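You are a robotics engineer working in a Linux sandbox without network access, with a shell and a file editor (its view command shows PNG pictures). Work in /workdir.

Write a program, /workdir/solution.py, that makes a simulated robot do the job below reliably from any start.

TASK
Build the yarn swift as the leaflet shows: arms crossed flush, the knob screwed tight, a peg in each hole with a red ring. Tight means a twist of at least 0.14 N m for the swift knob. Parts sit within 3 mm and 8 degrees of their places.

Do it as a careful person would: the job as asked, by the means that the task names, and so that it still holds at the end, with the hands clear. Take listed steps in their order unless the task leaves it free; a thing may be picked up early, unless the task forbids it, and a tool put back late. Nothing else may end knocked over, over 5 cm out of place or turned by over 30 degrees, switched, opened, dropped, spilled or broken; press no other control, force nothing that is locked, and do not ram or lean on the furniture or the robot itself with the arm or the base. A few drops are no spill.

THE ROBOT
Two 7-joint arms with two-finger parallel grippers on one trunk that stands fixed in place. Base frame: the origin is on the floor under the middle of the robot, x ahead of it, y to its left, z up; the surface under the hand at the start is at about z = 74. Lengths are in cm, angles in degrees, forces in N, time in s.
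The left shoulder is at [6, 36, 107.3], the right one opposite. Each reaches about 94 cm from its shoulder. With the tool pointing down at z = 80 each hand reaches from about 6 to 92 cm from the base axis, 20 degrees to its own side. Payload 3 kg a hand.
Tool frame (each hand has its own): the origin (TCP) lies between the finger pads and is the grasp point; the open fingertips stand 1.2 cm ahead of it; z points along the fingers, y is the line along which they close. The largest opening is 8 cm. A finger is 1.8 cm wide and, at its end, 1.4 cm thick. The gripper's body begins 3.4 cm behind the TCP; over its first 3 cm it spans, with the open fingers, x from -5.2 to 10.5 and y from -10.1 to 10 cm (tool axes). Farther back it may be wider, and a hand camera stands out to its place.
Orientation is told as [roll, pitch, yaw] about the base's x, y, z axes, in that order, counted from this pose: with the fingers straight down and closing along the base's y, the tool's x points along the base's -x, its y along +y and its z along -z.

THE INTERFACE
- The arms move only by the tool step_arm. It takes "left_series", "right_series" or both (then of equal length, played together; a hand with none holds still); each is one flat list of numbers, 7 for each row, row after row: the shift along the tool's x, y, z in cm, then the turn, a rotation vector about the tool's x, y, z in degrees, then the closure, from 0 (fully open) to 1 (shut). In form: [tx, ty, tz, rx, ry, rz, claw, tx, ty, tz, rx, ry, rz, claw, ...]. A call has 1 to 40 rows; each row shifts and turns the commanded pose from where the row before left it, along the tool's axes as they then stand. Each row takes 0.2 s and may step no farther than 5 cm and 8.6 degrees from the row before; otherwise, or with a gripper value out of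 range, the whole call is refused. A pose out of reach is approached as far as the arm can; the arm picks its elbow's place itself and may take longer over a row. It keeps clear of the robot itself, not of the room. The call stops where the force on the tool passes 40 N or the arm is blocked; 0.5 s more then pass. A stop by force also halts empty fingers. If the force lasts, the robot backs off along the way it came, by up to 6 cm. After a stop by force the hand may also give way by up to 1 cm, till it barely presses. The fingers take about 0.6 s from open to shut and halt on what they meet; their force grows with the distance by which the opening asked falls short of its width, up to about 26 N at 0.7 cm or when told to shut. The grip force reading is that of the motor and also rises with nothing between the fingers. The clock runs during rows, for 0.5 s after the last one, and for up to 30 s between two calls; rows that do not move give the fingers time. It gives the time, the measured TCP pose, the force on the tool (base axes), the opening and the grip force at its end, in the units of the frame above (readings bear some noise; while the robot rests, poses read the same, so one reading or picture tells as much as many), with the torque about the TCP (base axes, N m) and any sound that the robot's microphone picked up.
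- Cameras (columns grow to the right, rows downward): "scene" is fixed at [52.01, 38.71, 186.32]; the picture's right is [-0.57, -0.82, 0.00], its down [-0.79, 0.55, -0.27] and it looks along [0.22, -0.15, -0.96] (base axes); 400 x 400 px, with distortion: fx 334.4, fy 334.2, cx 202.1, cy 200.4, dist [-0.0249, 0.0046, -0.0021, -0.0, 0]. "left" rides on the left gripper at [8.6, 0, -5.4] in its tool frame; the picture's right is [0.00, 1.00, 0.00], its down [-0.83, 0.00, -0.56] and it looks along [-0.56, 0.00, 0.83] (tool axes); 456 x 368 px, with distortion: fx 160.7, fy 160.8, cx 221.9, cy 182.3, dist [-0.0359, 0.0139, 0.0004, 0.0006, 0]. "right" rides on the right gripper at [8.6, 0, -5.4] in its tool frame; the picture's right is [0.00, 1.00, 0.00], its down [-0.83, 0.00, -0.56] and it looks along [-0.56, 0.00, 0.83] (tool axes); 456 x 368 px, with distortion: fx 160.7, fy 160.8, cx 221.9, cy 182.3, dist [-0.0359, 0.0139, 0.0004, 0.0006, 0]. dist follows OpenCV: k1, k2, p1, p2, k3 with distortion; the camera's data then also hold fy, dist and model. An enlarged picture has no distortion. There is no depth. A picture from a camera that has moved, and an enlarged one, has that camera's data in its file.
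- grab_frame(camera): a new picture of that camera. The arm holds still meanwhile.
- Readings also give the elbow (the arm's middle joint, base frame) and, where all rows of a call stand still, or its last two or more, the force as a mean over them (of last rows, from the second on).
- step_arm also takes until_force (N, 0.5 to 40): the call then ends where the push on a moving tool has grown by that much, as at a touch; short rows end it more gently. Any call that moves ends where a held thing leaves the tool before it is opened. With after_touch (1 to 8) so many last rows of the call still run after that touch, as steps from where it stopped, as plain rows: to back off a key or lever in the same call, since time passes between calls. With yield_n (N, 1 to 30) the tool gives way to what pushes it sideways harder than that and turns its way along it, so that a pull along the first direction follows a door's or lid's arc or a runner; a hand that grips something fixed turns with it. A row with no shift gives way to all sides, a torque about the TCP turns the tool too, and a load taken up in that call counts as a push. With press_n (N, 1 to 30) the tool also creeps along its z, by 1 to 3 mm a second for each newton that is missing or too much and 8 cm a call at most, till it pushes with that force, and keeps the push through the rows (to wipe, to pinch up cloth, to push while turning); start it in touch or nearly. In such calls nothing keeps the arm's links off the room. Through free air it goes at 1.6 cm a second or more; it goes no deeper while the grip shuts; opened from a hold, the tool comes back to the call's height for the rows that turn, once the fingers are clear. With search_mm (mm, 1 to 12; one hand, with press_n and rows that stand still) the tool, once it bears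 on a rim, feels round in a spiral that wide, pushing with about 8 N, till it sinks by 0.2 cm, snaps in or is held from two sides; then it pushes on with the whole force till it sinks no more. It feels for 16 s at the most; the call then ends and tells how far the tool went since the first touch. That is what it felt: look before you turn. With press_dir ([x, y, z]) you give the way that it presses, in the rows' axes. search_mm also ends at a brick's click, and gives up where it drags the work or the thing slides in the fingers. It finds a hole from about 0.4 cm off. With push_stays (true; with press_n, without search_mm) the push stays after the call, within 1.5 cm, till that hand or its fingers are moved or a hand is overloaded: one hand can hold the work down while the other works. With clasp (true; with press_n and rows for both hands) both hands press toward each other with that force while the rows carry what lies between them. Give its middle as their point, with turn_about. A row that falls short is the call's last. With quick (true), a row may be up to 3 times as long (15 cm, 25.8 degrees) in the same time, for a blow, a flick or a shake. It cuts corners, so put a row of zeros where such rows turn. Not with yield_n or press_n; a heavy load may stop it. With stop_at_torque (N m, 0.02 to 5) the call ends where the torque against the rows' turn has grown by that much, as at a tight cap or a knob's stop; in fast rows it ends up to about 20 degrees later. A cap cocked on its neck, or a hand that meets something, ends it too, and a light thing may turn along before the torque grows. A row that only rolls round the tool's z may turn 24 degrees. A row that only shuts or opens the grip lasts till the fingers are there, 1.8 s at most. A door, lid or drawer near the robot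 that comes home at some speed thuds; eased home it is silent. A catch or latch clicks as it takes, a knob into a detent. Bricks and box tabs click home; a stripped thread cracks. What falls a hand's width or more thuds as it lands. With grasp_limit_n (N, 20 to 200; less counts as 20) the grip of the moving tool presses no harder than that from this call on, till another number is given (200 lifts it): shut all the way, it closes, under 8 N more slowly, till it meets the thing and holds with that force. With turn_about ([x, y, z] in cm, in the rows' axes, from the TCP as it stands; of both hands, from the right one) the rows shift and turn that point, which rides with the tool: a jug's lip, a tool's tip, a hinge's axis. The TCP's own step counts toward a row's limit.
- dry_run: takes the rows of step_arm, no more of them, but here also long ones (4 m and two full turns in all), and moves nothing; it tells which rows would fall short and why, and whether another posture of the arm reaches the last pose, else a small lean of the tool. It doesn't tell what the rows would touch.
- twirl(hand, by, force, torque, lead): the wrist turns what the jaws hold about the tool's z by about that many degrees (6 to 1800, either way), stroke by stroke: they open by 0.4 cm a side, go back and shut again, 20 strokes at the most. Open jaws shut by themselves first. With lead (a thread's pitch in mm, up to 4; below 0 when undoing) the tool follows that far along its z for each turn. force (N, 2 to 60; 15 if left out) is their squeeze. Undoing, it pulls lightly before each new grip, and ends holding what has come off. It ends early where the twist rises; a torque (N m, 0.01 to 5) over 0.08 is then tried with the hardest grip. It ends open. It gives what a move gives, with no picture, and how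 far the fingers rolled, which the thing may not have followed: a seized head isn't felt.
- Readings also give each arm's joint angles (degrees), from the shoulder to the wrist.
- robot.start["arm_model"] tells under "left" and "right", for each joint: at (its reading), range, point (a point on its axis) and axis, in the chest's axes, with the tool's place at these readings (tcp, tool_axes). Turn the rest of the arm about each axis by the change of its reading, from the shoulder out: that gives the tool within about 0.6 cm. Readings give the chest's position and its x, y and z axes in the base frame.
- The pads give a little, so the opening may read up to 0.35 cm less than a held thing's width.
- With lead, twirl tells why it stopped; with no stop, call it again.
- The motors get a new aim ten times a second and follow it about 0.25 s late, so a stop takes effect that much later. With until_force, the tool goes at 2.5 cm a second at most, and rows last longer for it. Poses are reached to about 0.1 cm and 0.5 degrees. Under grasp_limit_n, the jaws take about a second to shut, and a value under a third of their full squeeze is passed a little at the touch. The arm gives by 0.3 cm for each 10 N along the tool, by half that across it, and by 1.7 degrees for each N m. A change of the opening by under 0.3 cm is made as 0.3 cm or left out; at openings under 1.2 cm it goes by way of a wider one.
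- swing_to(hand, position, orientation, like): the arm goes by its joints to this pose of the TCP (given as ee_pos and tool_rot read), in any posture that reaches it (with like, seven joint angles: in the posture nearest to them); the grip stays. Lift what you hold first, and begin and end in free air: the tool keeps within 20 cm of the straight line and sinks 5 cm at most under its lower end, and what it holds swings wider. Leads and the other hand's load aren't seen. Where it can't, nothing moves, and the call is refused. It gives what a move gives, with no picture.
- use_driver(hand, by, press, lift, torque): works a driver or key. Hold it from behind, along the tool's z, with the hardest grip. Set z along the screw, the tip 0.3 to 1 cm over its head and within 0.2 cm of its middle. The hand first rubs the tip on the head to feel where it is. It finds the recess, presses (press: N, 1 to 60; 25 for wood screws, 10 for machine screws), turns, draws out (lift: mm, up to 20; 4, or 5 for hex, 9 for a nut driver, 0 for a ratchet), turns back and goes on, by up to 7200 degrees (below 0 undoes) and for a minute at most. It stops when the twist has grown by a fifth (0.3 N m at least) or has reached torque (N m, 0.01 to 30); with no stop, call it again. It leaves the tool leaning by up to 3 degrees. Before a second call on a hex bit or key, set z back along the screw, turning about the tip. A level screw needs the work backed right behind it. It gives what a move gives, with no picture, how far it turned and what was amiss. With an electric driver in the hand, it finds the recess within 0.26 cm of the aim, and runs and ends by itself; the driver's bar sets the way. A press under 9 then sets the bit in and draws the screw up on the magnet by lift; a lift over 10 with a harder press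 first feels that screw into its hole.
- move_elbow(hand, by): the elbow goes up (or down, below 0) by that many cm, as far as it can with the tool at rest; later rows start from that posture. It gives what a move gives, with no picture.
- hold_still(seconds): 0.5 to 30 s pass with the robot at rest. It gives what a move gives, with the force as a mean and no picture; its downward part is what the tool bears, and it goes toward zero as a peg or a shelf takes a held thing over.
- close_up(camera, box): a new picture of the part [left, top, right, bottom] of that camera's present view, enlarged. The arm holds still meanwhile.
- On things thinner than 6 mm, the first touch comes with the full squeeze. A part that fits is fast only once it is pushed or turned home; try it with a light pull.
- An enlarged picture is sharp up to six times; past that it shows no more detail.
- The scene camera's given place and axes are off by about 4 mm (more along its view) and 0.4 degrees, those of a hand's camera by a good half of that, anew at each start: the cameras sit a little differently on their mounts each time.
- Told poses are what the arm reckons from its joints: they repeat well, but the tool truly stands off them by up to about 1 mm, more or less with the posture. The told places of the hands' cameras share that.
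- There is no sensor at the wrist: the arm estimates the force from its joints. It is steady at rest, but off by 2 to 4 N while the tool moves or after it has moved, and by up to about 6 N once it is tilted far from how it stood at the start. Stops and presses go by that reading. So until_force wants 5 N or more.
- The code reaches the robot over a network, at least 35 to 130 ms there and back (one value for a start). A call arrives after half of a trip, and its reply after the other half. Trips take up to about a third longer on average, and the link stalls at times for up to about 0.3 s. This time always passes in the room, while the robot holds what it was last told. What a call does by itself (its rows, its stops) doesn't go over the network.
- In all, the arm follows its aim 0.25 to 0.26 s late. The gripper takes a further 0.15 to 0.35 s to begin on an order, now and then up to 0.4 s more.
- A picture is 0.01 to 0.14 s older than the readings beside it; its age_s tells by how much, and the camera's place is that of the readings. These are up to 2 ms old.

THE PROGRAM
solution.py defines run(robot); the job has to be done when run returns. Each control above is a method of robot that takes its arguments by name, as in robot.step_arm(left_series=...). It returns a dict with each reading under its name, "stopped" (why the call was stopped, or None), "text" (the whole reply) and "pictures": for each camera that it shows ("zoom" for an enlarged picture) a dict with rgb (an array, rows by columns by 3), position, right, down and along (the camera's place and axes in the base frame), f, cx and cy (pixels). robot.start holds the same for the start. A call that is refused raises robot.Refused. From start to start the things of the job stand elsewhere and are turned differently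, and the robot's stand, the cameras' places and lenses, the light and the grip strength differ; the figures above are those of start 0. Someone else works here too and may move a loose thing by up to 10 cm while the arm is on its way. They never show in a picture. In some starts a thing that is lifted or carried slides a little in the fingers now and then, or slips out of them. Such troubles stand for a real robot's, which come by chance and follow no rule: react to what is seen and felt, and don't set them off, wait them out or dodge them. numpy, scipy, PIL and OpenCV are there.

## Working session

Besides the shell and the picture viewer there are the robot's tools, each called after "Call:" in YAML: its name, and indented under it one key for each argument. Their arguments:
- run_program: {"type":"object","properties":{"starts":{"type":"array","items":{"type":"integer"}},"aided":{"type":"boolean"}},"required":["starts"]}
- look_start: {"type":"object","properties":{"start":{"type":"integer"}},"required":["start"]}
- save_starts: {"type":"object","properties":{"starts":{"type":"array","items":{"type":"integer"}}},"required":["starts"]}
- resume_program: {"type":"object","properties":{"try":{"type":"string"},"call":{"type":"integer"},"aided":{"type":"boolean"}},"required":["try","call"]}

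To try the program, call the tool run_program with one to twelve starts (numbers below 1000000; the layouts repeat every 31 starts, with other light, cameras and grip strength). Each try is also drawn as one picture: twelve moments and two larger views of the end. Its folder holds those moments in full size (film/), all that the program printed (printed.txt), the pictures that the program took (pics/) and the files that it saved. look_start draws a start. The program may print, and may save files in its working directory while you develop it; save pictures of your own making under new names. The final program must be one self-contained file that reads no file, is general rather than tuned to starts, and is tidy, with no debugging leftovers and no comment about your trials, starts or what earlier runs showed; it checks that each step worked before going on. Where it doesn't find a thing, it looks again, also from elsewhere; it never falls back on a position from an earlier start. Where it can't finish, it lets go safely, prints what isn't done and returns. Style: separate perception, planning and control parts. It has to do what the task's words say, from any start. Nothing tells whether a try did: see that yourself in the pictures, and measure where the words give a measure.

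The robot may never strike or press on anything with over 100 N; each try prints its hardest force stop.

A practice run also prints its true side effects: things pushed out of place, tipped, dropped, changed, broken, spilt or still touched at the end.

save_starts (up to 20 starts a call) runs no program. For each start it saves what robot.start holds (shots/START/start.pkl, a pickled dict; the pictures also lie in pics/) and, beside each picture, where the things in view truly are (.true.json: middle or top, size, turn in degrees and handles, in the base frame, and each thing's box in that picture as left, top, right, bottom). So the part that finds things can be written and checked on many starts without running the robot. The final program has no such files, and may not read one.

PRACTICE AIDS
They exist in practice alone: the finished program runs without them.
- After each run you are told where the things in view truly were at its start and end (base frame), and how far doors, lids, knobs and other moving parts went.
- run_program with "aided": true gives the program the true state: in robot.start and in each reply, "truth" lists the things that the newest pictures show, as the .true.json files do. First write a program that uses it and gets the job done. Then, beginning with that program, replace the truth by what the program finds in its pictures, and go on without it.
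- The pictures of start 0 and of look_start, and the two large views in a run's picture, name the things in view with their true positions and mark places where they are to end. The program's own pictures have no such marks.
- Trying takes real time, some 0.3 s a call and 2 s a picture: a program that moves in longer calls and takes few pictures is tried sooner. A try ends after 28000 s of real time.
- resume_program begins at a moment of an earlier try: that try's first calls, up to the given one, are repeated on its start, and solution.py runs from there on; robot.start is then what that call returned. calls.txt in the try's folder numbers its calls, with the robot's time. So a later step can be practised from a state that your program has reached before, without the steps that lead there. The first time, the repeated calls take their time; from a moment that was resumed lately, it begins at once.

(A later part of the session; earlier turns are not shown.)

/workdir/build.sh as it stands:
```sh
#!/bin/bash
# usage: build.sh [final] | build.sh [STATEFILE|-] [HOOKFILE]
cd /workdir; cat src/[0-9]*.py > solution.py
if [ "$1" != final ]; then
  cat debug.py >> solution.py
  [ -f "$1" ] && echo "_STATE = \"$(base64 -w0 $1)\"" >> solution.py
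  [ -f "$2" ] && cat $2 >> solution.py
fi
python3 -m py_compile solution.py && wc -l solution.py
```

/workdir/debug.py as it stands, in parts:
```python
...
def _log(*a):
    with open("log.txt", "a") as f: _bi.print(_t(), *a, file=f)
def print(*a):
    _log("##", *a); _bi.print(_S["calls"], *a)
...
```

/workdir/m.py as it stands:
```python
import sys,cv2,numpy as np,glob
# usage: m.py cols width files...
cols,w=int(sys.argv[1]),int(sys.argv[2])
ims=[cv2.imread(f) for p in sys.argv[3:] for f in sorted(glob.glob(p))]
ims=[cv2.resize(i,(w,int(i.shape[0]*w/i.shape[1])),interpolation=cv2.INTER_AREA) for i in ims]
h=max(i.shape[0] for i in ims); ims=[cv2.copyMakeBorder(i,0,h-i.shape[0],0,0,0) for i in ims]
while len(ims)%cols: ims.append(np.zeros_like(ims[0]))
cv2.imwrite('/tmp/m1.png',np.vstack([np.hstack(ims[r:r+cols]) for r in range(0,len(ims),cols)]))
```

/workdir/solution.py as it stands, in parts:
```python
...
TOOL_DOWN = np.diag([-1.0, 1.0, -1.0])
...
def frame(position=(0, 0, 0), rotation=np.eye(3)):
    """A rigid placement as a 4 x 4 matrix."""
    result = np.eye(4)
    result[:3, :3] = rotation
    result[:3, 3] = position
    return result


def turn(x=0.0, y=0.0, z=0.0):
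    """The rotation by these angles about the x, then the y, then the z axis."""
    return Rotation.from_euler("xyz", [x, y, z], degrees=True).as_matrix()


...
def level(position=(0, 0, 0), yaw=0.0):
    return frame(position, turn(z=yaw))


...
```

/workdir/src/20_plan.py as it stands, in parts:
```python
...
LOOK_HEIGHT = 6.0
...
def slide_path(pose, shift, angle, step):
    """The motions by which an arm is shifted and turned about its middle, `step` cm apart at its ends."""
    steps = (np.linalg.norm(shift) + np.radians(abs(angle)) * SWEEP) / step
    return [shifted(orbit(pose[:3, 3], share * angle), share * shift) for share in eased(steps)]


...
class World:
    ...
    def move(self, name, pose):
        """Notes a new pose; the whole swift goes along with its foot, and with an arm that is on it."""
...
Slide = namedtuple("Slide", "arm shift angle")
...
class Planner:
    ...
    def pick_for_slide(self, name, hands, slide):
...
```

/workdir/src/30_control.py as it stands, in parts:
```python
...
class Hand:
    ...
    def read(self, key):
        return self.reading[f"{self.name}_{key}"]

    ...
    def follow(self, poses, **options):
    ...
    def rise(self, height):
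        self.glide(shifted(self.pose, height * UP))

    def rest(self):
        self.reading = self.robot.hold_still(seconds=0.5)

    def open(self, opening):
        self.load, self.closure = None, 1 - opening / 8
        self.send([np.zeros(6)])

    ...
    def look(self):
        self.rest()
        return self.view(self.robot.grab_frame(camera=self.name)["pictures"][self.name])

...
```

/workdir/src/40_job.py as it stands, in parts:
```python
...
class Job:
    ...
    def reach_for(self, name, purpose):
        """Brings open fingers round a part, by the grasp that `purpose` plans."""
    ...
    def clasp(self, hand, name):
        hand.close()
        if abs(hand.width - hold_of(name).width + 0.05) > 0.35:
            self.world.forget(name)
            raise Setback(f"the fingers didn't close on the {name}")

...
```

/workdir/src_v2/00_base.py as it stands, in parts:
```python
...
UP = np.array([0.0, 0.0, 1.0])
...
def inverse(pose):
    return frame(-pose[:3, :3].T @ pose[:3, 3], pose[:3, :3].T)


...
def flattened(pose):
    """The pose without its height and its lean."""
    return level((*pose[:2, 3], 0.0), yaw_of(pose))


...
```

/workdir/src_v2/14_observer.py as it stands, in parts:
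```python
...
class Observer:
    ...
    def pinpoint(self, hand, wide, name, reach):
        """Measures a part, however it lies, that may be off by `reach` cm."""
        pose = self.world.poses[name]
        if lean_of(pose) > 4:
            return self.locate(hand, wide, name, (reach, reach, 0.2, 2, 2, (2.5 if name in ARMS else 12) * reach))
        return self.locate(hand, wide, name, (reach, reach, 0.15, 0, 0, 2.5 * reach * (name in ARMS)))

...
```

```bash
cd /workdir && cat > h4.py <<'EOF'
def _pegs(job):
    r = job.robot.grab_frame(camera="scene")
    return " ".join("%s%.0f/%.1f" % (t["name"][6:7] if "peg" in t["name"] else t["name"][:1], t["tilt"], t["centre"][2]) + ("" if "peg" in t["name"] else "y%.0f" % t["yaw"]) for t in r["truth"] if any(k in t["name"] for k in ("peg", "lower", "foot")))
def _hook(job):
    world = job.world; name = "lower arm"
    for k in range(6):
        slide = Slide(name, 0 * UP, -90 if k % 2 == 0 else 90)
        hand, _ = job.reach_for(name, lambda planner, name, hands: planner.pick_for_slide(name, ["left"], slide))
        def show(tag):
            _log("ZZ", tag, hand.read("ee_pos"), hand.read("tool_rot"), hand.read("contact_force"), hand.read("wrist_torque"), hand.width, _pegs(job))
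        hand.rest(); show("before")
        job.clasp(hand, name); show("closed")
        start = hand.pose
        hand.follow([motion @ start for motion in slide_path(world.poses[name], slide.shift, slide.angle, 1.2)], until_force=14); show("slid  ")
        world.move(name, flattened(hand.pose) @ inverse(flattened(start)) @ world.poses[name])
        hand.rest(); show("rested")
        hand.open(4.4); show("opened")
        hand.rise(LOOK_HEIGHT); show("risen ")
        job.observer.pinpoint(hand, hand.look(), name, 0.8)
    return True
_HOOK = _hook
EOF
./build.sh runs/036_start164/state433.z h4.py
```

```text
2530 solution.py
```

Call:
resume_program:
  try: "036_start164"
  call: 433
  aided: true

```text
start 164: the program ran to its end; ended at 682 s after 173 calls; force stops 0; side effects: none; picture: runs/037_start164/film.png
truly, at the start (base frame, cm): swift foot middle [65.3, 14.2, 78.2], turned -162.0 degrees; bearing ring middle [82.5, 10.5, 74.5], turned 133.0 degrees; lower swift arm middle [72.0, 31.3, 75.0], turned -11.0 degrees; upper swift arm middle [76.7, 54.0, 75.0], turned 23.0 degrees; skein peg middle [76.0, -11.0, 79.9], turned -90.0 degrees; skein peg middle [76.0, -16.0, 79.9], turned -90.0 degrees; skein peg middle [76.0, -21.0, 79.9], turned -90.0 degrees; skein peg middle [76.0, -26.0, 79.9], turned -90.0 degrees; swift knob middle [65.6, -5.4, 75.3], turned -122.0 degrees
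truly, at the end (base frame, cm): swift foot middle [65.4, 14.6, 78.2], turned 52.0 degrees; lower swift arm middle [65.4, 14.6, 80.0], turned 125.0 degrees; upper swift arm middle [65.4, 14.6, 80.0], turned -145.0 degrees; skein peg middle [55.5, 7.8, 84.9], turned 170.0 degrees; skein peg middle [76.0, -16.0, 79.9], turned -90.0 degrees; skein peg middle [72.3, 4.8, 84.9], turned -103.0 degrees; skein peg middle [76.0, -26.0, 79.9], turned -90.0 degrees; swift knob middle [65.4, 14.6, 82.5], turned -156.0 degrees
```

```bash
cd /workdir && grep "ZZ\|SOUND\|STOP\|Error" runs/037*/log.txt | cut -c15-190
```

```text
ZZ before [59.19, 22.79, 80.49] [0.1, 0.5, -54.5] [-0.1, 0.7, 0.2] [-0.07, 0.03, 0.05] 4.39 s0/78.2y52 l0/80.0y125 p0/84.9 p0/79.9 p0/84.9 p0/79.9
ZZ closed [59.18, 22.78, 80.48] [0.1, 0.6, -54.5] [-0.2, 0.8, 0.1] [-0.09, 0.06, 0.05] 3.38 s0/78.2y52 l0/80.0y125 p0/84.9 p0/79.9 p0/84.9 p0/79.9
ZZ slid   [73.3, 20.5, 80.49] [0.2, 0.4, -144.4] [-1.0, -0.2, -0.6] [-0.1, 0.0, 0.12] 3.38 s0/78.2y52 l0/80.0y36 p0/84.9 p0/79.9 p0/84.9 p0/79.9
ZZ rested [73.3, 20.51, 80.48] [0.1, 0.4, -144.3] [-0.3, 0.6, -0.5] [-0.1, 0.02, 0.12] 3.38 s0/78.2y52 l0/80.0y36 p0/84.9 p0/79.9 p0/84.9 p0/79.9
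ZZ opened [73.3, 20.51, 80.48] [0.1, 0.4, -144.3] [-0.4, 0.1, -0.6] [-0.15, 0.04, 0.15] 4.39 s0/78.2y52 l0/80.0y36 p0/84.9 p0/79.9 p0/84.9 p0/79.9
ZZ risen  [73.31, 20.5, 86.48] [0.1, 0.4, -144.3] [1.1, 1.4, -0.2] [-0.3, 0.13, 0.04] 4.39 s0/78.2y52 l0/80.0y36 p0/84.9 p0/79.9 p0/84.9 p0/79.9
ZZ before [73.37, 20.58, 80.49] [-0.2, 0.0, -144.3] [-0.5, 0.2, 0.1] [-0.09, -0.14, 0.1] 4.39 s0/78.2y52 l0/80.0y36 p0/84.9 p0/79.9 p0/84.9 p0/79.9
ZZ closed [73.37, 20.59, 80.49] [-0.2, 0.0, -144.3] [-0.7, 0.3, 0.2] [-0.11, -0.16, 0.09] 3.38 s0/78.2y52 l0/80.0y36 p0/84.9 p0/79.9 p0/84.9 p0/79.9
ZZ slid   [59.36, 22.88, 80.51] [-0.1, -0.1, -54.3] [0.2, 0.6, -0.1] [-0.03, 0.13, -0.14] 3.38 s0/78.2y52 l0/80.0y126 p0/84.9 p0/79.9 p0/84.9 p0/79.9
ZZ rested [59.35, 22.88, 80.5] [-0.1, -0.1, -54.3] [0.3, 0.0, -0.4] [-0.07, 0.11, -0.14] 3.38 s0/78.2y52 l0/80.0y126 p0/84.9 p0/79.9 p0/84.9 p0/79.9
ZZ opened [59.35, 22.88, 80.5] [-0.1, -0.1, -54.3] [0.2, 1.3, -0.1] [-0.07, 0.1, -0.06] 4.39 s0/78.2y52 l0/80.0y126 p0/84.9 p0/79.9 p0/84.9 p0/79.9
ZZ risen  [59.27, 22.91, 86.54] [-0.1, -0.1, -54.3] [1.0, 1.0, 0.0] [-0.15, 0.2, -0.04] 4.39 s0/78.2y52 l0/80.0y126 p0/84.9 p0/79.9 p0/84.9 p0/79.9
ZZ before [59.43, 22.78, 80.47] [-0.1, 0.6, -54.3] [-0.1, 1.3, -1.3] [-0.27, -0.09, 0.1] 4.39 s0/78.2y52 l0/80.0y126 p0/84.9 p0/79.9 p0/84.9 p0/79.9
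ZZ closed [59.43, 22.78, 80.47] [-0.1, 0.6, -54.3] [0.1, 1.5, -1.4] [-0.27, -0.08, 0.11] 3.38 s0/78.2y52 l0/80.0y125 p0/84.9 p0/79.9 p0/84.9 p0/79.9
ZZ slid   [73.54, 20.45, 80.5] [0.1, 0.4, -144.8] [-2.9, -1.2, 1.2] [-0.23, 0.06, 0.11] 3.38 s0/78.2y52 l0/80.0y35 p0/84.9 p0/79.9 p0/84.9 p0/79.9
ZZ rested [73.54, 20.46, 80.51] [0.1, 0.4, -144.7] [-2.8, -1.4, 1.5] [-0.26, 0.1, 0.12] 3.38 s0/78.2y52 l0/80.0y35 p0/84.9 p0/79.9 p0/84.9 p0/79.9
ZZ opened [73.54, 20.47, 80.51] [0.1, 0.4, -144.7] [-0.6, 0.1, 0.1] [-0.21, -0.04, 0.06] 4.39 s0/78.2y52 l0/80.0y35 p0/84.9 p0/79.9 p0/84.9 p0/79.9
ZZ risen  [73.49, 20.43, 86.49] [0.1, 0.5, -144.7] [0.1, 1.5, -1.1] [-0.19, 0.0, -0.07] 4.39 s0/78.2y52 l0/80.0y35 p0/84.9 p0/79.9 p0/84.9 p0/79.9
ZZ before [73.63, 20.53, 80.5] [-0.2, 0.2, -144.3] [-0.8, -0.4, 0.3] [-0.05, -0.1, 0.12] 4.39 s0/78.2y52 l0/80.0y35 p0/84.9 p0/79.9 p0/84.9 p0/79.9
ZZ closed [73.62, 20.54, 80.49] [-0.2, 0.2, -144.4] [-0.8, -0.4, 0.1] [-0.05, -0.09, 0.1] 3.38 s0/78.2y52 l0/80.0y35 p0/84.9 p0/79.9 p0/84.9 p0/79.9
ZZ slid   [59.57, 22.89, 80.53] [0.1, 0.2, -54.5] [0.4, 0.6, 0.2] [0.0, 0.13, 0.1] 3.38 s0/78.2y52 l0/80.0y125 p0/84.8 p0/79.9 p0/84.9 p0/79.9
ZZ rested [59.56, 22.89, 80.53] [0.1, 0.2, -54.5] [0.4, 0.4, 0.1] [-0.01, 0.12, 0.12] 3.38 s0/78.2y52 l0/80.0y125 p0/84.8 p0/79.9 p0/84.9 p0/79.9
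ZZ opened [59.56, 22.88, 80.53] [0.1, 0.2, -54.5] [0.6, 0.4, 0.1] [-0.01, 0.09, 0.13] 4.39 s0/78.2y52 l0/80.0y125 p0/84.9 p0/79.9 p0/84.9 p0/79.9
ZZ risen  [59.55, 22.91, 86.51] [0.1, 0.2, -54.5] [0.6, 1.5, -0.2] [-0.27, -0.02, 0.15] 4.39 s0/78.2y52 l0/80.0y125 p0/84.9 p0/79.9 p0/84.9 p0/79.9
ZZ before [59.61, 22.8, 80.55] [-0.4, 0.3, -54.5] [-0.2, 0.3, -0.6] [-0.1, -0.11, 0.08] 4.39 s0/78.2y52 l0/80.0y125 p0/84.9 p0/79.9 p0/84.9 p0/79.9
ZZ closed [59.64, 22.8, 80.54] [-0.4, 0.3, -54.6] [-0.6, 0.3, -0.6] [-0.13, -0.14, -0.01] 3.38 s0/78.2y52 l0/80.0y125 p0/84.9 p0/79.9 p0/84.9 p0/79.9
ZZ slid   [73.69, 20.46, 80.48] [-0.4, 0.1, -144.6] [-2.7, 1.0, 2.1] [-0.32, 0.28, -0.12] 3.38 s0/78.2y52 l0/80.0y35 p0/84.9 p0/79.9 p0/85.0 p0/79.9
ZZ rested [73.7, 20.46, 80.49] [-0.4, 0.1, -144.6] [-2.8, 0.7, 1.9] [-0.32, 0.24, -0.09] 3.38 s0/78.2y52 l0/80.0y35 p0/84.9 p0/79.9 p0/85.0 p0/79.9
ZZ opened [73.8, 20.45, 80.39] [-0.1, 0.5, -144.6] [0.3, 0.9, -0.3] [-0.25, 0.16, -0.04] 4.39 s0/78.2y52 l0/80.0y35 p0/84.9 p0/79.9 p0/84.9 p0/79.9
ZZ risen  [73.74, 20.4, 86.42] [-0.1, 0.5, -144.6] [0.3, 0.1, -1.2] [-0.16, -0.02, -0.06] 4.39 s0/78.2y52 l0/80.0y35 p0/84.9 p0/79.9 p0/84.9 p0/79.9
ZZ before [73.86, 20.49, 80.48] [0.1, 0.2, -145.0] [-1.2, 0.6, 0.1] [-0.16, -0.09, 0.16] 4.39 s0/78.2y52 l0/80.0y35 p0/84.9 p0/79.9 p0/84.9 p0/79.9
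ZZ closed [73.86, 20.5, 80.48] [0.1, 0.2, -144.9] [-1.1, 0.3, 0.1] [-0.17, -0.1, 0.17] 3.38 s0/78.2y52 l0/80.0y35 p0/84.9 p0/79.9 p0/84.9 p0/79.9
ZZ slid   [59.54, 22.99, 80.48] [0.3, 0.2, -54.9] [0.1, 1.8, 0.2] [-0.13, 0.08, -0.07] 3.38 s0/78.2y52 l0/80.0y125 p0/84.8 p0/79.9 p0/84.9 p0/79.9
ZZ rested [59.55, 22.99, 80.47] [0.3, 0.1, -54.9] [0.2, 1.1, 0.0] [-0.11, 0.09, -0.08] 3.38 s0/78.2y52 l0/80.0y125 p0/84.8 p0/79.9 p0/84.9 p0/79.9
ZZ opened [59.54, 22.99, 80.47] [0.3, 0.1, -54.9] [-0.1, 0.8, -0.1] [-0.11, 0.07, -0.14] 4.39 s0/78.2y52 l0/80.0y125 p0/84.9 p0/79.9 p0/84.9 p0/79.9
ZZ risen  [59.57, 23.01, 86.49] [0.3, 0.1, -54.9] [0.8, 1.7, -0.7] [-0.34, 0.06, -0.01] 4.39 s0/78.2y52 l0/80.0y125 p0/84.9 p0/79.9 p0/84.9 p0/79.9
```

```bash
cd /workdir && python3 - <<'EOF'
import glob,re,numpy as np
for d in sorted(glob.glob('runs/036*')+glob.glob('runs/029*')+glob.glob('runs/03[23]*')):
    out=[]
    for l in open(d+'/log.txt'):
        m=re.search(r'\[ *(\d+).*held (.*?) sup (\S+).* d \[(.*?)\] \[(.*?)\]',l)
        if m:
            t=np.array(m[4].split(),float); r=np.array(m[5].split(),float)
            if np.abs(t).max()>0.3 or np.abs(r).max()>2: out.append('%s:%s %s %s'%(m[1],m[2][:5],t.round(1),r.round()))
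    print(d[5:],'; '.join(out)[:400])
EOF
grep -l "slipped" runs/*/printed.txt | tr '\n' ' '
```

```text
029_start1 565:peg 1 [ 0.3  0.1 -0.4] [ 0. -2. -0.]
029_start11 
029_start2 900:peg 4 [ 0.3 -0.1  0.1] [-0. -2. -0.]
029_start4 
032_start4 
033_start4 
036_start155 
036_start156 
036_start157 
036_start158 
036_start159 
036_start160 591:peg 1 [ 0.  -0.  -0.3] [ 0. -0.  0.]
036_start161 
036_start162 148:lower [-0.  -0.  -0.4] [-0.  0.  0.]
036_start163 
036_start164 
036_start165 
036_start166 162:lower [-0.  -0.  -0.4] [0. 1. 0.]
runs/021_start129/printed.txt runs/021_start131/printed.txt runs/021_start132/printed.txt runs/021_start138/printed.txt 
```

```bash
cd /workdir && for d in runs/0{1,2}*; do s=$(grep -ih "slip\|left the\|dropp\|lost" $d/printed.txt 2>/dev/null | head -3 | cut -c1-70 | tr '\n' ';'); echo -n "$(basename $d | sed 's/_start/:/') "; [ -n "$s" ] && echo && echo "   >>> $s"; done; echo; grep -n "grasp_limit\|def close" -A3 src_v1/30_control.py | head -30
```

```text
010:3 011:3 012:100 012:101 012:102 012:103 012:104 012:93 012:94 012:95 012:96 012:97 012:98 012:99 013:105 013:106 013:107 013:108 013:109 013:110 013:111 013:112 013:113 013:114 014:115 014:116 014:117 014:118 014:119 014:120 014:121 014:122 014:123 015:3 015:34 016:3 017:3 018:2 019:2 020:2 021:124 021:127 021:129 
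   >>> [ 266  286.0]    STOP stopped in row 5 (left hand): the held thing lef;setback: the lower arm slipped out of the fingers;
021:131 
   >>> [ 499  563.6]    STOP stopped in row 10 (right hand): the held thing l;setback: the peg 2 slipped out of the fingers;
021:132 
   >>> [ 281  324.3]    STOP stopped in row 13 (right hand): the held thing l;setback: the knob slipped out of the fingers;
021:133 021:134 021:136 021:137 021:138 
   >>> [ 153  174.2]    STOP stopped in row 4 (left hand): the held thing lef;setback: the lower arm slipped out of the fingers;[ 225  258.3]    STOP stopped in row 4 (left hand): the held thing lef;
021:141 021:142 022:142 023:142 024:133 025:133 026:133 027:2 028:2 029:1 029:11 029:2 029:4 
116:    def close(self):
117-        self.closure = 1.0
118-        self.send([np.zeros(6)])
119-
```

```bash
cd /workdir && cat > h5.py <<'EOF'
def _pegs(job):
    r = job.robot.grab_frame(camera="scene")
    return " ".join("%s%.1f/%.1f" % (t["name"][6:7] if "peg" in t["name"] else t["name"][:1], t["tilt"], t["centre"][2]) + ("" if "peg" in t["name"] else "y%.0f" % t["yaw"]) for t in r["truth"] if any(k in t["name"] for k in ("peg", "lower", "upper", "foot")))
def _hook(job):
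    hand = job.hands["left"]; hand.closure = 1.0
    def show(tag):
        _log("ZZ", tag, hand.read("ee_pos"), hand.read("tool_rot"), hand.read("contact_force"), hand.read("wrist_torque"), hand.width, _pegs(job))
    show("start"); _log(hand.reading["text"][-300:])
    hand.rest(); show("rested")
    hand.rest(); show("rested")
    hand.open(4.4); show("opened")
    hand.rest(); show("rested")
    hand.rise(LOOK_HEIGHT); show("risen ")
    return True
_HOOK = _hook
EOF
./build.sh runs/036_start164/state433.z h5.py
```

```text
2524 solution.py
```

Call:
resume_program:
  try: "036_start164"
  call: 450
  aided: true

```text
start 164: the program ran to its end; ended at 544 s after 14 calls; force stops 0; side effects: none; picture: runs/038_start164/film.png
truly, at the start (base frame, cm): swift foot middle [65.3, 14.2, 78.2], turned -162.0 degrees; bearing ring middle [82.5, 10.5, 74.5], turned 133.0 degrees; lower swift arm middle [72.0, 31.3, 75.0], turned -11.0 degrees; upper swift arm middle [76.7, 54.0, 75.0], turned 23.0 degrees; skein peg middle [76.0, -11.0, 79.9], turned -90.0 degrees; skein peg middle [76.0, -16.0, 79.9], turned -90.0 degrees; skein peg middle [76.0, -21.0, 79.9], turned -90.0 degrees; skein peg middle [76.0, -26.0, 79.9], turned -90.0 degrees; swift knob middle [65.6, -5.4, 75.3], turned -122.0 degrees
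truly, at the end (base frame, cm): swift foot middle [65.0, 14.5, 78.2], turned 52.0 degrees; lower swift arm middle [65.0, 14.5, 80.0], turned 35.0 degrees; upper swift arm middle [65.0, 14.5, 80.0], turned 126.0 degrees; skein peg middle [76.0, -16.0, 79.9], turned -90.0 degrees; skein peg middle [55.2, 7.6, 84.9], turned 168.0 degrees; skein peg middle [76.0, -26.0, 79.9], turned -90.0 degrees; leaflet middle [111.5, 18.0, 87.3], turned -104.0 degrees
```

```bash
cd /workdir && grep "ZZ\|SOUND\|STOP\|Error" runs/038*/log.txt | cut -c15-220; ls runs/038*/ runs/038*/film
```

```text
ZZ start [73.29, 20.4, 80.5] [-0.3, 0.3, -144.6] [-0.5, 3.8, 1.7] [-0.37, 0.04, -0.09] 3.38 s0.0/78.2y52 l0.0/80.0y35 u0.0/80.0y127 p0.0/79.9 p0.0/85.0 p0.0/79.9
ZZ rested [73.29, 20.4, 80.5] [-0.3, 0.3, -144.6] [-0.4, 3.8, 1.7] [-0.37, 0.03, -0.08] 3.38 s0.0/78.2y52 l0.0/80.0y35 u0.0/80.0y127 p0.0/79.9 p0.0/85.0 p0.0/79.9
ZZ rested [73.29, 20.39, 80.5] [-0.3, 0.3, -144.6] [-0.2, 3.7, 1.6] [-0.36, 0.05, -0.06] 3.38 s0.0/78.2y52 l0.0/80.0y35 u0.0/80.0y127 p0.0/79.9 p0.0/85.0 p0.0/79.9
ZZ opened [73.25, 20.36, 80.41] [-0.6, 0.7, -144.6] [-0.3, 2.2, 1.0] [-0.32, 0.08, 0.07] 4.39 s0.0/78.2y52 l0.0/80.0y35 u0.0/80.0y126 p0.0/79.9 p0.0/84.9 p0.0/79.9
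ZZ rested [73.26, 20.38, 80.42] [-0.6, 0.7, -144.6] [-0.4, 2.0, 1.1] [-0.31, 0.07, 0.07] 4.39 s0.0/78.2y52 l0.0/80.0y35 u0.0/80.0y126 p0.0/79.9 p0.0/84.9 p0.0/79.9
ZZ risen  [73.21, 20.35, 86.42] [-0.6, 0.7, -144.6] [-0.7, 1.2, -0.9] [-0.21, 0.07, -0.03] 4.39 s0.0/78.2y52 l0.0/80.0y35 u0.0/80.0y126 p0.0/79.9 p0.0/84.9 p0.0/79.9
runs/038_start164/:
calls.txt
film
film.png
joints.txt
log.txt
pics
printed.txt
solution.py

runs/038_start164/film:
00_507s.png
01_536s.png
02_536s.png
03_537s.png
04_539s.png
05_540s.png
06_540s.png
07_541s.png
08_542s.png
09_544s.png
10_544s.png
11_544s.png
```

```bash
cd /workdir && cat > mk6.py <<'EOF'
import sys
src = "".join(open("src/" + f).read() for f in sorted(__import__("os").listdir("src")) if f[0].isdigit())
src += '''
def run(robot):
    r = robot.start
    pose = frame(r["left_ee_pos"], turn(*r["left_tool_rot"]) @ TOOL_DOWN)
    poses = [m @ pose for m in slide_path(level((65.08, 14.63, 79)), 0 * UP, -90, 1.2)]
    steps = []
    for before, after in zip([pose] + poses, poses):
        change = inverse(before) @ after
        steps.append(np.r_[change[:3, 3], Rotation.from_matrix(change[:3, :3]).as_rotvec(degrees=True), 1.0])
    for a, b in %s:
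        r = robot.step_arm(left_series=[float(v) for s in steps[a:b] for v in s], until_force=14)
        t = robot.grab_frame(camera="scene")["truth"]
        print(b, r["left_ee_pos"], r["left_tool_rot"], r["left_contact_force"], r["left_joint angles"], "heard" in r["text"], " ".join("%%s%%s t%%s" %% (x["name"][:1], x["centre"], x["tilt"]) for x in t if "peg" in x["name"] and x["centre"][2] != 79.9))
''' % sys.argv[1]
open("solution.py", "w").write(src)
EOF
python3 mk6.py "[(0,13),(13,16),(16,19),(19,22),(22,26)]"
```

```text
(no output)
```

Call:
resume_program:
  try: "036_start164"
  call: 449
  aided: true

```text
start 164: the program ran to its end; ended at 539 s after 10 calls; force stops 0; side effects: swift lower is still touched; picture: runs/039_start164/film.png
truly, at the start (base frame, cm): swift foot middle [65.3, 14.2, 78.2], turned -162.0 degrees; bearing ring middle [82.5, 10.5, 74.5], turned 133.0 degrees; lower swift arm middle [72.0, 31.3, 75.0], turned -11.0 degrees; upper swift arm middle [76.7, 54.0, 75.0], turned 23.0 degrees; skein peg middle [76.0, -11.0, 79.9], turned -90.0 degrees; skein peg middle [76.0, -16.0, 79.9], turned -90.0 degrees; skein peg middle [76.0, -21.0, 79.9], turned -90.0 degrees; skein peg middle [76.0, -26.0, 79.9], turned -90.0 degrees; swift knob middle [65.6, -5.4, 75.3], turned -122.0 degrees
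truly, at the end (base frame, cm): swift foot middle [65.1, 14.5, 78.2], turned 52.0 degrees; lower swift arm middle [65.0, 14.5, 80.0], turned 35.0 degrees; upper swift arm middle [65.0, 14.5, 80.0], turned 127.0 degrees; skein peg middle [76.0, -16.0, 79.9], turned -90.0 degrees; skein peg middle [55.2, 7.6, 84.9], turned 168.0 degrees; skein peg middle [76.0, -26.0, 79.9], turned -90.0 degrees; leaflet middle [111.5, 18.0, 87.3], turned -104.0 degrees
13 [66.74, 24.57, 80.51] [-0.4, 0.2, -99.5] [-1.2, 1.9, 0.9] [6.5, 35.0, 4.2, 111.0, -4.5, 34.6, -85.8] False s[53.2, 16.3, 84.9] t0 s[63.1, 2.8, 84.9] t0
16 [68.72, 24.05, 80.51] [-0.4, 0.2, -110.9] [0.9, 4.0, 1.5] [4.6, 37.8, 6.4, 106.0, -7.0, 37.0, -95.6] False s[53.8, 18.7, 84.9] t0 s[60.8, 3.4, 85.0] t0
19 [70.45, 23.14, 80.52] [-0.1, 0.3, -122.1] [-1.3, 2.3, 1.8] [3.3, 40.4, 8.6, 101.5, -9.4, 38.8, -104.9] False s[54.7, 20.8, 84.9] t0 s[58.6, 4.4, 84.9] t0
22 [71.98, 21.93, 80.53] [-0.3, 0.4, -133.3] [-0.2, 1.9, 2.7] [2.5, 43.1, 10.7, 96.7, -11.9, 41.3, -113.9] False s[56.1, 22.6, 84.9] t0 s[56.8, 5.8, 84.9] t0
26 [73.28, 20.38, 80.52] [-0.4, 0.4, -144.7] [-1.3, 3.1, 0.4] [2.1, 46.0, 12.9, 91.9, -14.3, 43.8, -123.1] False s[57.9, 24.2, 84.9] t0 s[55.2, 7.6, 85.0] t0
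```

```bash
cd /workdir && ls runs/038*/pics | grep png | tr '\n' ' '; python3 m.py 3 520 runs/038*/film/01* runs/038*/film/11* $(ls runs/038*/pics/*left.png | tail -1) runs/039*/film/11*  runs/036_start164/pics/445_right.png runs/036_start164/pics/428_left.png
```

```text
500_left.png 501_right.png 503_scene.png 505_scene.png 507_scene.png 509_scene.png 511_scene.png 513_scene.png 
```

View /tmp/m1.png

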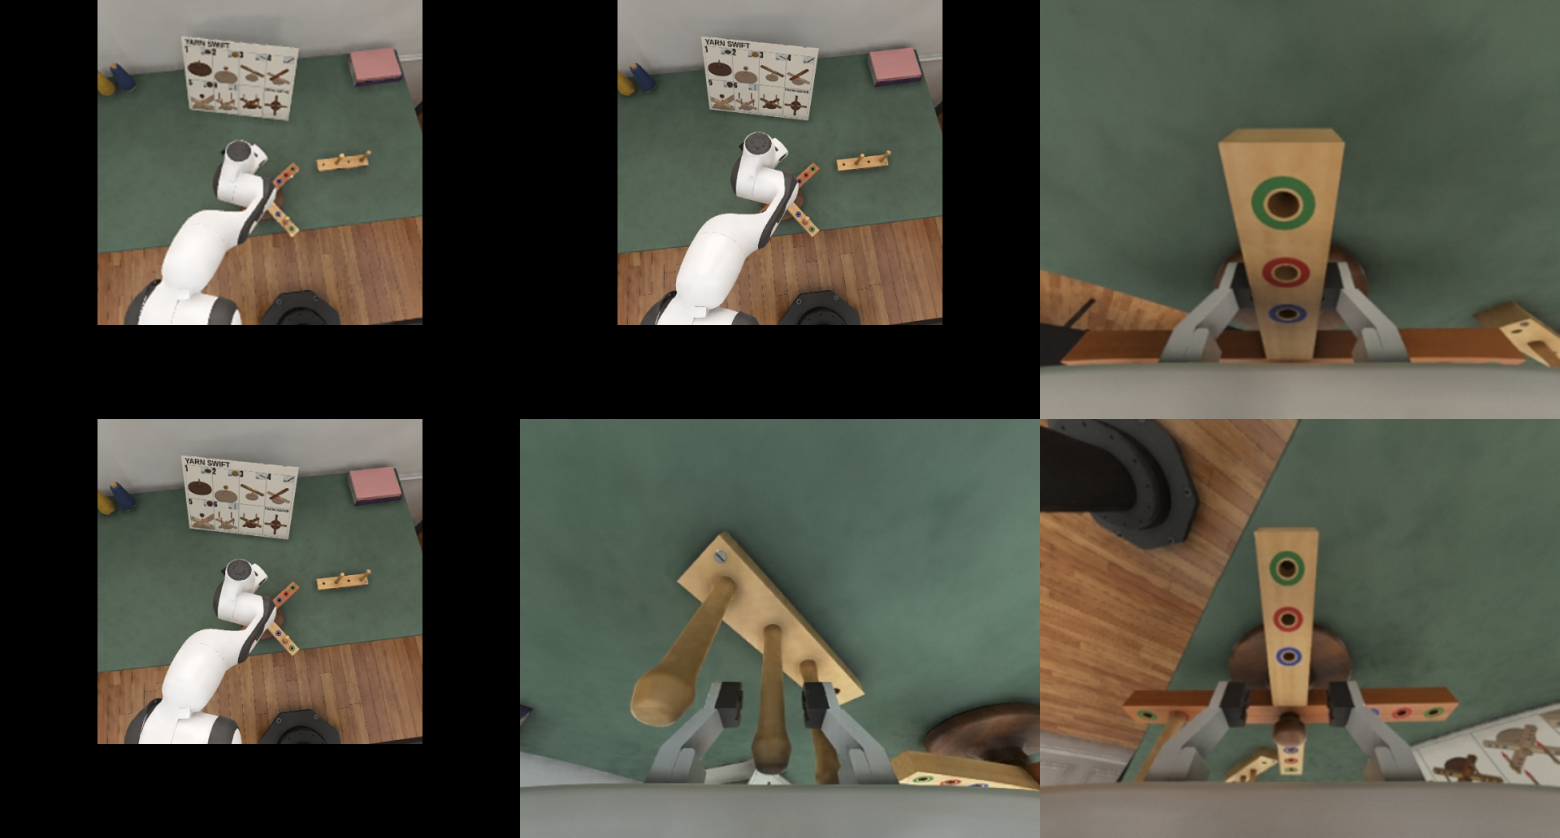

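```bash
cd /workdir && cat > solution.py <<'EOF'
def run(robot):
    def show(r): print(r["time_s"], r["left_ee_pos"], r["left_tool_rot"], r["left_contact_force"], r["left_wrist_torque"], r["left_width"], [l for l in r["text"].split("\n") if "heard" in l])
    show(robot.start)
    show(robot.step_arm(left_series=[0, 0, 0, 0, 0, 0, 0.45]))
    robot.grab_frame(camera="left")
    show(robot.step_arm(left_series=[0, 0, -3, 0, 0, 0, 0.45] * 2))
    robot.grab_frame(camera="left")
    show(robot.step_arm(left_series=[0, 0, -3, 0, 0, 0, 0.45] * 4))
    t = robot.grab_frame(camera="left")["truth"]
    print([(x["centre"], x["tilt"]) for x in t if "peg" in x["name"]])
EOF
```

```text
(no output)
```

Call:
resume_program:
  try: "036_start164"
  call: 450
  aided: true

```text
start 164: the program ran to its end; ended at 540 s after 6 calls; force stops 0; side effects: swift peg0 on the floor; picture: runs/040_start164/film.png
truly, at the start (base frame, cm): swift foot middle [65.3, 14.2, 78.2], turned -162.0 degrees; bearing ring middle [82.5, 10.5, 74.5], turned 133.0 degrees; lower swift arm middle [72.0, 31.3, 75.0], turned -11.0 degrees; upper swift arm middle [76.7, 54.0, 75.0], turned 23.0 degrees; skein peg middle [76.0, -11.0, 79.9], turned -90.0 degrees; skein peg middle [76.0, -16.0, 79.9], turned -90.0 degrees; skein peg middle [76.0, -21.0, 79.9], turned -90.0 degrees; skein peg middle [76.0, -26.0, 79.9], turned -90.0 degrees; swift knob middle [65.6, -5.4, 75.3], turned -122.0 degrees
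truly, at the end (base frame, cm): swift foot middle [65.0, 14.5, 78.2], turned 52.0 degrees; lower swift arm middle [65.0, 14.6, 80.0], turned 33.0 degrees; upper swift arm middle [65.0, 14.6, 80.0], turned 122.0 degrees; skein peg middle [76.0, -16.0, 79.9], turned -90.0 degrees; skein peg middle [62.7, -0.1, 74.8], turned 76.0 degrees; skein peg middle [76.0, -26.0, 79.9], turned -90.0 degrees; swift knob middle [65.0, 14.5, 82.5], turned -156.0 degrees; leaflet middle [111.5, 18.0, 87.3], turned -104.0 degrees
535.8 [73.29, 20.41, 80.5] [-0.3, 0.3, -144.6] [-1.4, 3.3, 1.6] [-0.37, 0.06, -0.12] 3.38 []
537.0 [73.24, 20.37, 80.4] [-0.7, 0.6, -144.6] [-1.3, -0.3, -0.3] [-0.04, -0.12, 0.1] 4.39 ['heard: thud']
538.3 [73.24, 20.32, 86.43] [-0.6, 0.7, -144.6] [-0.1, 0.2, -0.4] [0.05, 0.11, -0.07] 4.39 ['heard: thud']
539.9 [73.19, 20.18, 98.43] [-0.7, 0.6, -144.6] [-0.4, 0.8, 0.0] [-0.15, 0.03, -0.04] 4.39 []
[([41.2, 46.2, 0.8], 90), ([76.0, -16.0, 79.9], 0), ([62.7, -0.1, 74.8], 90), ([76.0, -26.0, 79.9], 0)]
```

Call:
resume_program:
  try: "036_start164"
  call: 451
  aided: true

```text
start 164: the program ran to its end; ended at 541 s after 6 calls; force stops 0; side effects: swift peg0 on the floor; picture: runs/041_start164/film.png
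truly, at the start (base frame, cm): swift foot middle [65.3, 14.2, 78.2], turned -162.0 degrees; bearing ring middle [82.5, 10.5, 74.5], turned 133.0 degrees; lower swift arm middle [72.0, 31.3, 75.0], turned -11.0 degrees; upper swift arm middle [76.7, 54.0, 75.0], turned 23.0 degrees; skein peg middle [76.0, -11.0, 79.9], turned -90.0 degrees; skein peg middle [76.0, -16.0, 79.9], turned -90.0 degrees; skein peg middle [76.0, -21.0, 79.9], turned -90.0 degrees; skein peg middle [76.0, -26.0, 79.9], turned -90.0 degrees; swift knob middle [65.6, -5.4, 75.3], turned -122.0 degrees
truly, at the end (base frame, cm): swift foot middle [65.0, 14.5, 78.2], turned 52.0 degrees; lower swift arm middle [65.0, 14.6, 80.0], turned 33.0 degrees; upper swift arm middle [65.0, 14.6, 80.0], turned 122.0 degrees; skein peg middle [76.0, -16.0, 79.9], turned -90.0 degrees; skein peg middle [61.7, 1.3, 74.8], turned 65.0 degrees; skein peg middle [76.0, -26.0, 79.9], turned -90.0 degrees; swift knob middle [65.0, 14.5, 82.5], turned -156.0 degrees; leaflet middle [111.5, 18.0, 87.3], turned -104.0 degrees
537.0 [73.28, 20.37, 80.41] [-0.7, 0.6, -144.6] [-1.2, -0.3, -0.2] [-0.05, -0.12, 0.1] 4.39 ['heard: thud']
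538.0 [73.3, 20.38, 80.42] [-0.7, 0.7, -144.6] [-0.9, -0.6, 0.1] [-0.03, -0.09, 0.1] 4.39 ['heard: thud, thud']
539.1 [73.21, 20.29, 86.45] [-0.6, 0.7, -144.6] [0.3, 0.2, -0.3] [-0.07, 0.1, 0.08] 4.39 []
540.9 [73.17, 20.15, 98.51] [-0.6, 0.7, -144.6] [0.6, 1.0, -0.5] [-0.09, 0.14, 0.02] 4.39 []
[([41.2, 46.2, 0.8], 90), ([76.0, -16.0, 79.9], 0), ([61.7, 1.3, 74.8], 90), ([76.0, -26.0, 79.9], 0)]
```

```bash
cd /workdir && grep -h " foot sup" runs/036*/log.txt | awk '{for(i=1;i<=NF;i++) if($i=="sup") printf "%s/%s ", $(i+1), $(i+2)}' | fold -w 200; echo; grep -B4 -m1 "setback" runs/036_start155/log.txt | cut -c1-160; f=$(grep -B1 -m1 "setback" runs/036_start155/log.txt | grep -o "f0[0-9][0-9]"); python3 m.py 1 1300 runs/036_start155/$f.jpg
```

```text
0.88/n539 0.90/n466 0.89/n362 0.85/n531 0.84/n533 0.77/n296 0.89/n133 0.83/n224 0.80/n114 0.90/n116 0.87/n116 0.86/n115 0.89/n117 0.87/n113 0.87/n117 0.89/n117 0.85/n114 0.88/n114 0.88/n117 0.90/n115 
0.89/n116 0.88/n114 0.89/n552 0.81/n299 0.87/n94 0.92/n211 0.89/n114 0.89/n111 0.88/n109 0.83/n96 0.77/n103 0.90/n544 0.89/n461 0.93/n350 0.94/n531 0.90/n555 0.90/n301 0.95/n97 0.89/n228 0.87/n101 0.9
0/n101 0.93/n540 0.88/n456 0.92/n362 0.88/n532 0.91/n522 0.78/n300 0.85/n125 0.92/n217 0.90/n119 0.90/n105 0.86/n545 0.89/n464 0.86/n342 0.87/n525 0.85/n504 0.81/n322 0.86/n128 0.90/n223 0.90/n100 0.8
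6/n99 0.84/n98 0.93/n532 0.90/n477 0.92/n383 0.88/n518 0.89/n532 0.78/n314 0.77/n91 0.88/n205 0.94/n100 0.96/n96 0.94/n545 0.89/n464 0.92/n366 0.93/n529 0.90/n538 0.89/n283 0.82/n346 0.83/n166 0.85/n2
25 0.89/n102 0.87/n103 0.93/n98 0.94/n98 0.96/n98 0.95/n100 0.91/n98 0.96/n100 0.98/n98 0.94/n98 0.94/n98 0.95/n98 0.96/n98 0.89/n544 0.90/n468 0.91/n373 0.88/n529 0.90/n547 0.82/n311 0.80/n106 0.91/n
221 0.86/n111 0.81/n95 0.88/n546 0.90/n471 0.90/n365 0.87/n527 0.89/n551 0.77/n285 0.86/n256 0.87/n220 0.86/n99 0.91/n98 0.86/n100 0.81/n95 0.86/n100 0.88/n100 0.90/n98 0.85/n100 0.87/n100 0.86/n100 0
.89/n98 0.90/n539 0.87/n319 0.86/n86 0.88/n227 0.88/n112 0.86/n100 0.88/n101 0.98/n545 0.91/n461 0.93/n349 0.94/n527 0.99/n279 0.84/n268 0.93/n244 0.85/n220 0.84/n99 0.85/n105 0.92/n558 0.81/n290 0.88
/n193 0.94/n217 0.92/n106 0.89/n103 
[ 377  433.1] handle peg 2
[ 377  433.1] reach_for peg 2
[ 379  438.7]    -> square_up left
[ 379  438.7] calibrate right:None
[ 403  465.1] ## setback: the foot isn't where it was last seenTraceback (most recent call last):
  File "/workdir/m.py", line 6, in <module>
    h=max(i.shape[0] for i in ims); ims=[cv2.copyMakeBorder(i,0,h-i.shape[0],0,0,0) for i in ims]
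ValueError: max() iterable argument is empty
```

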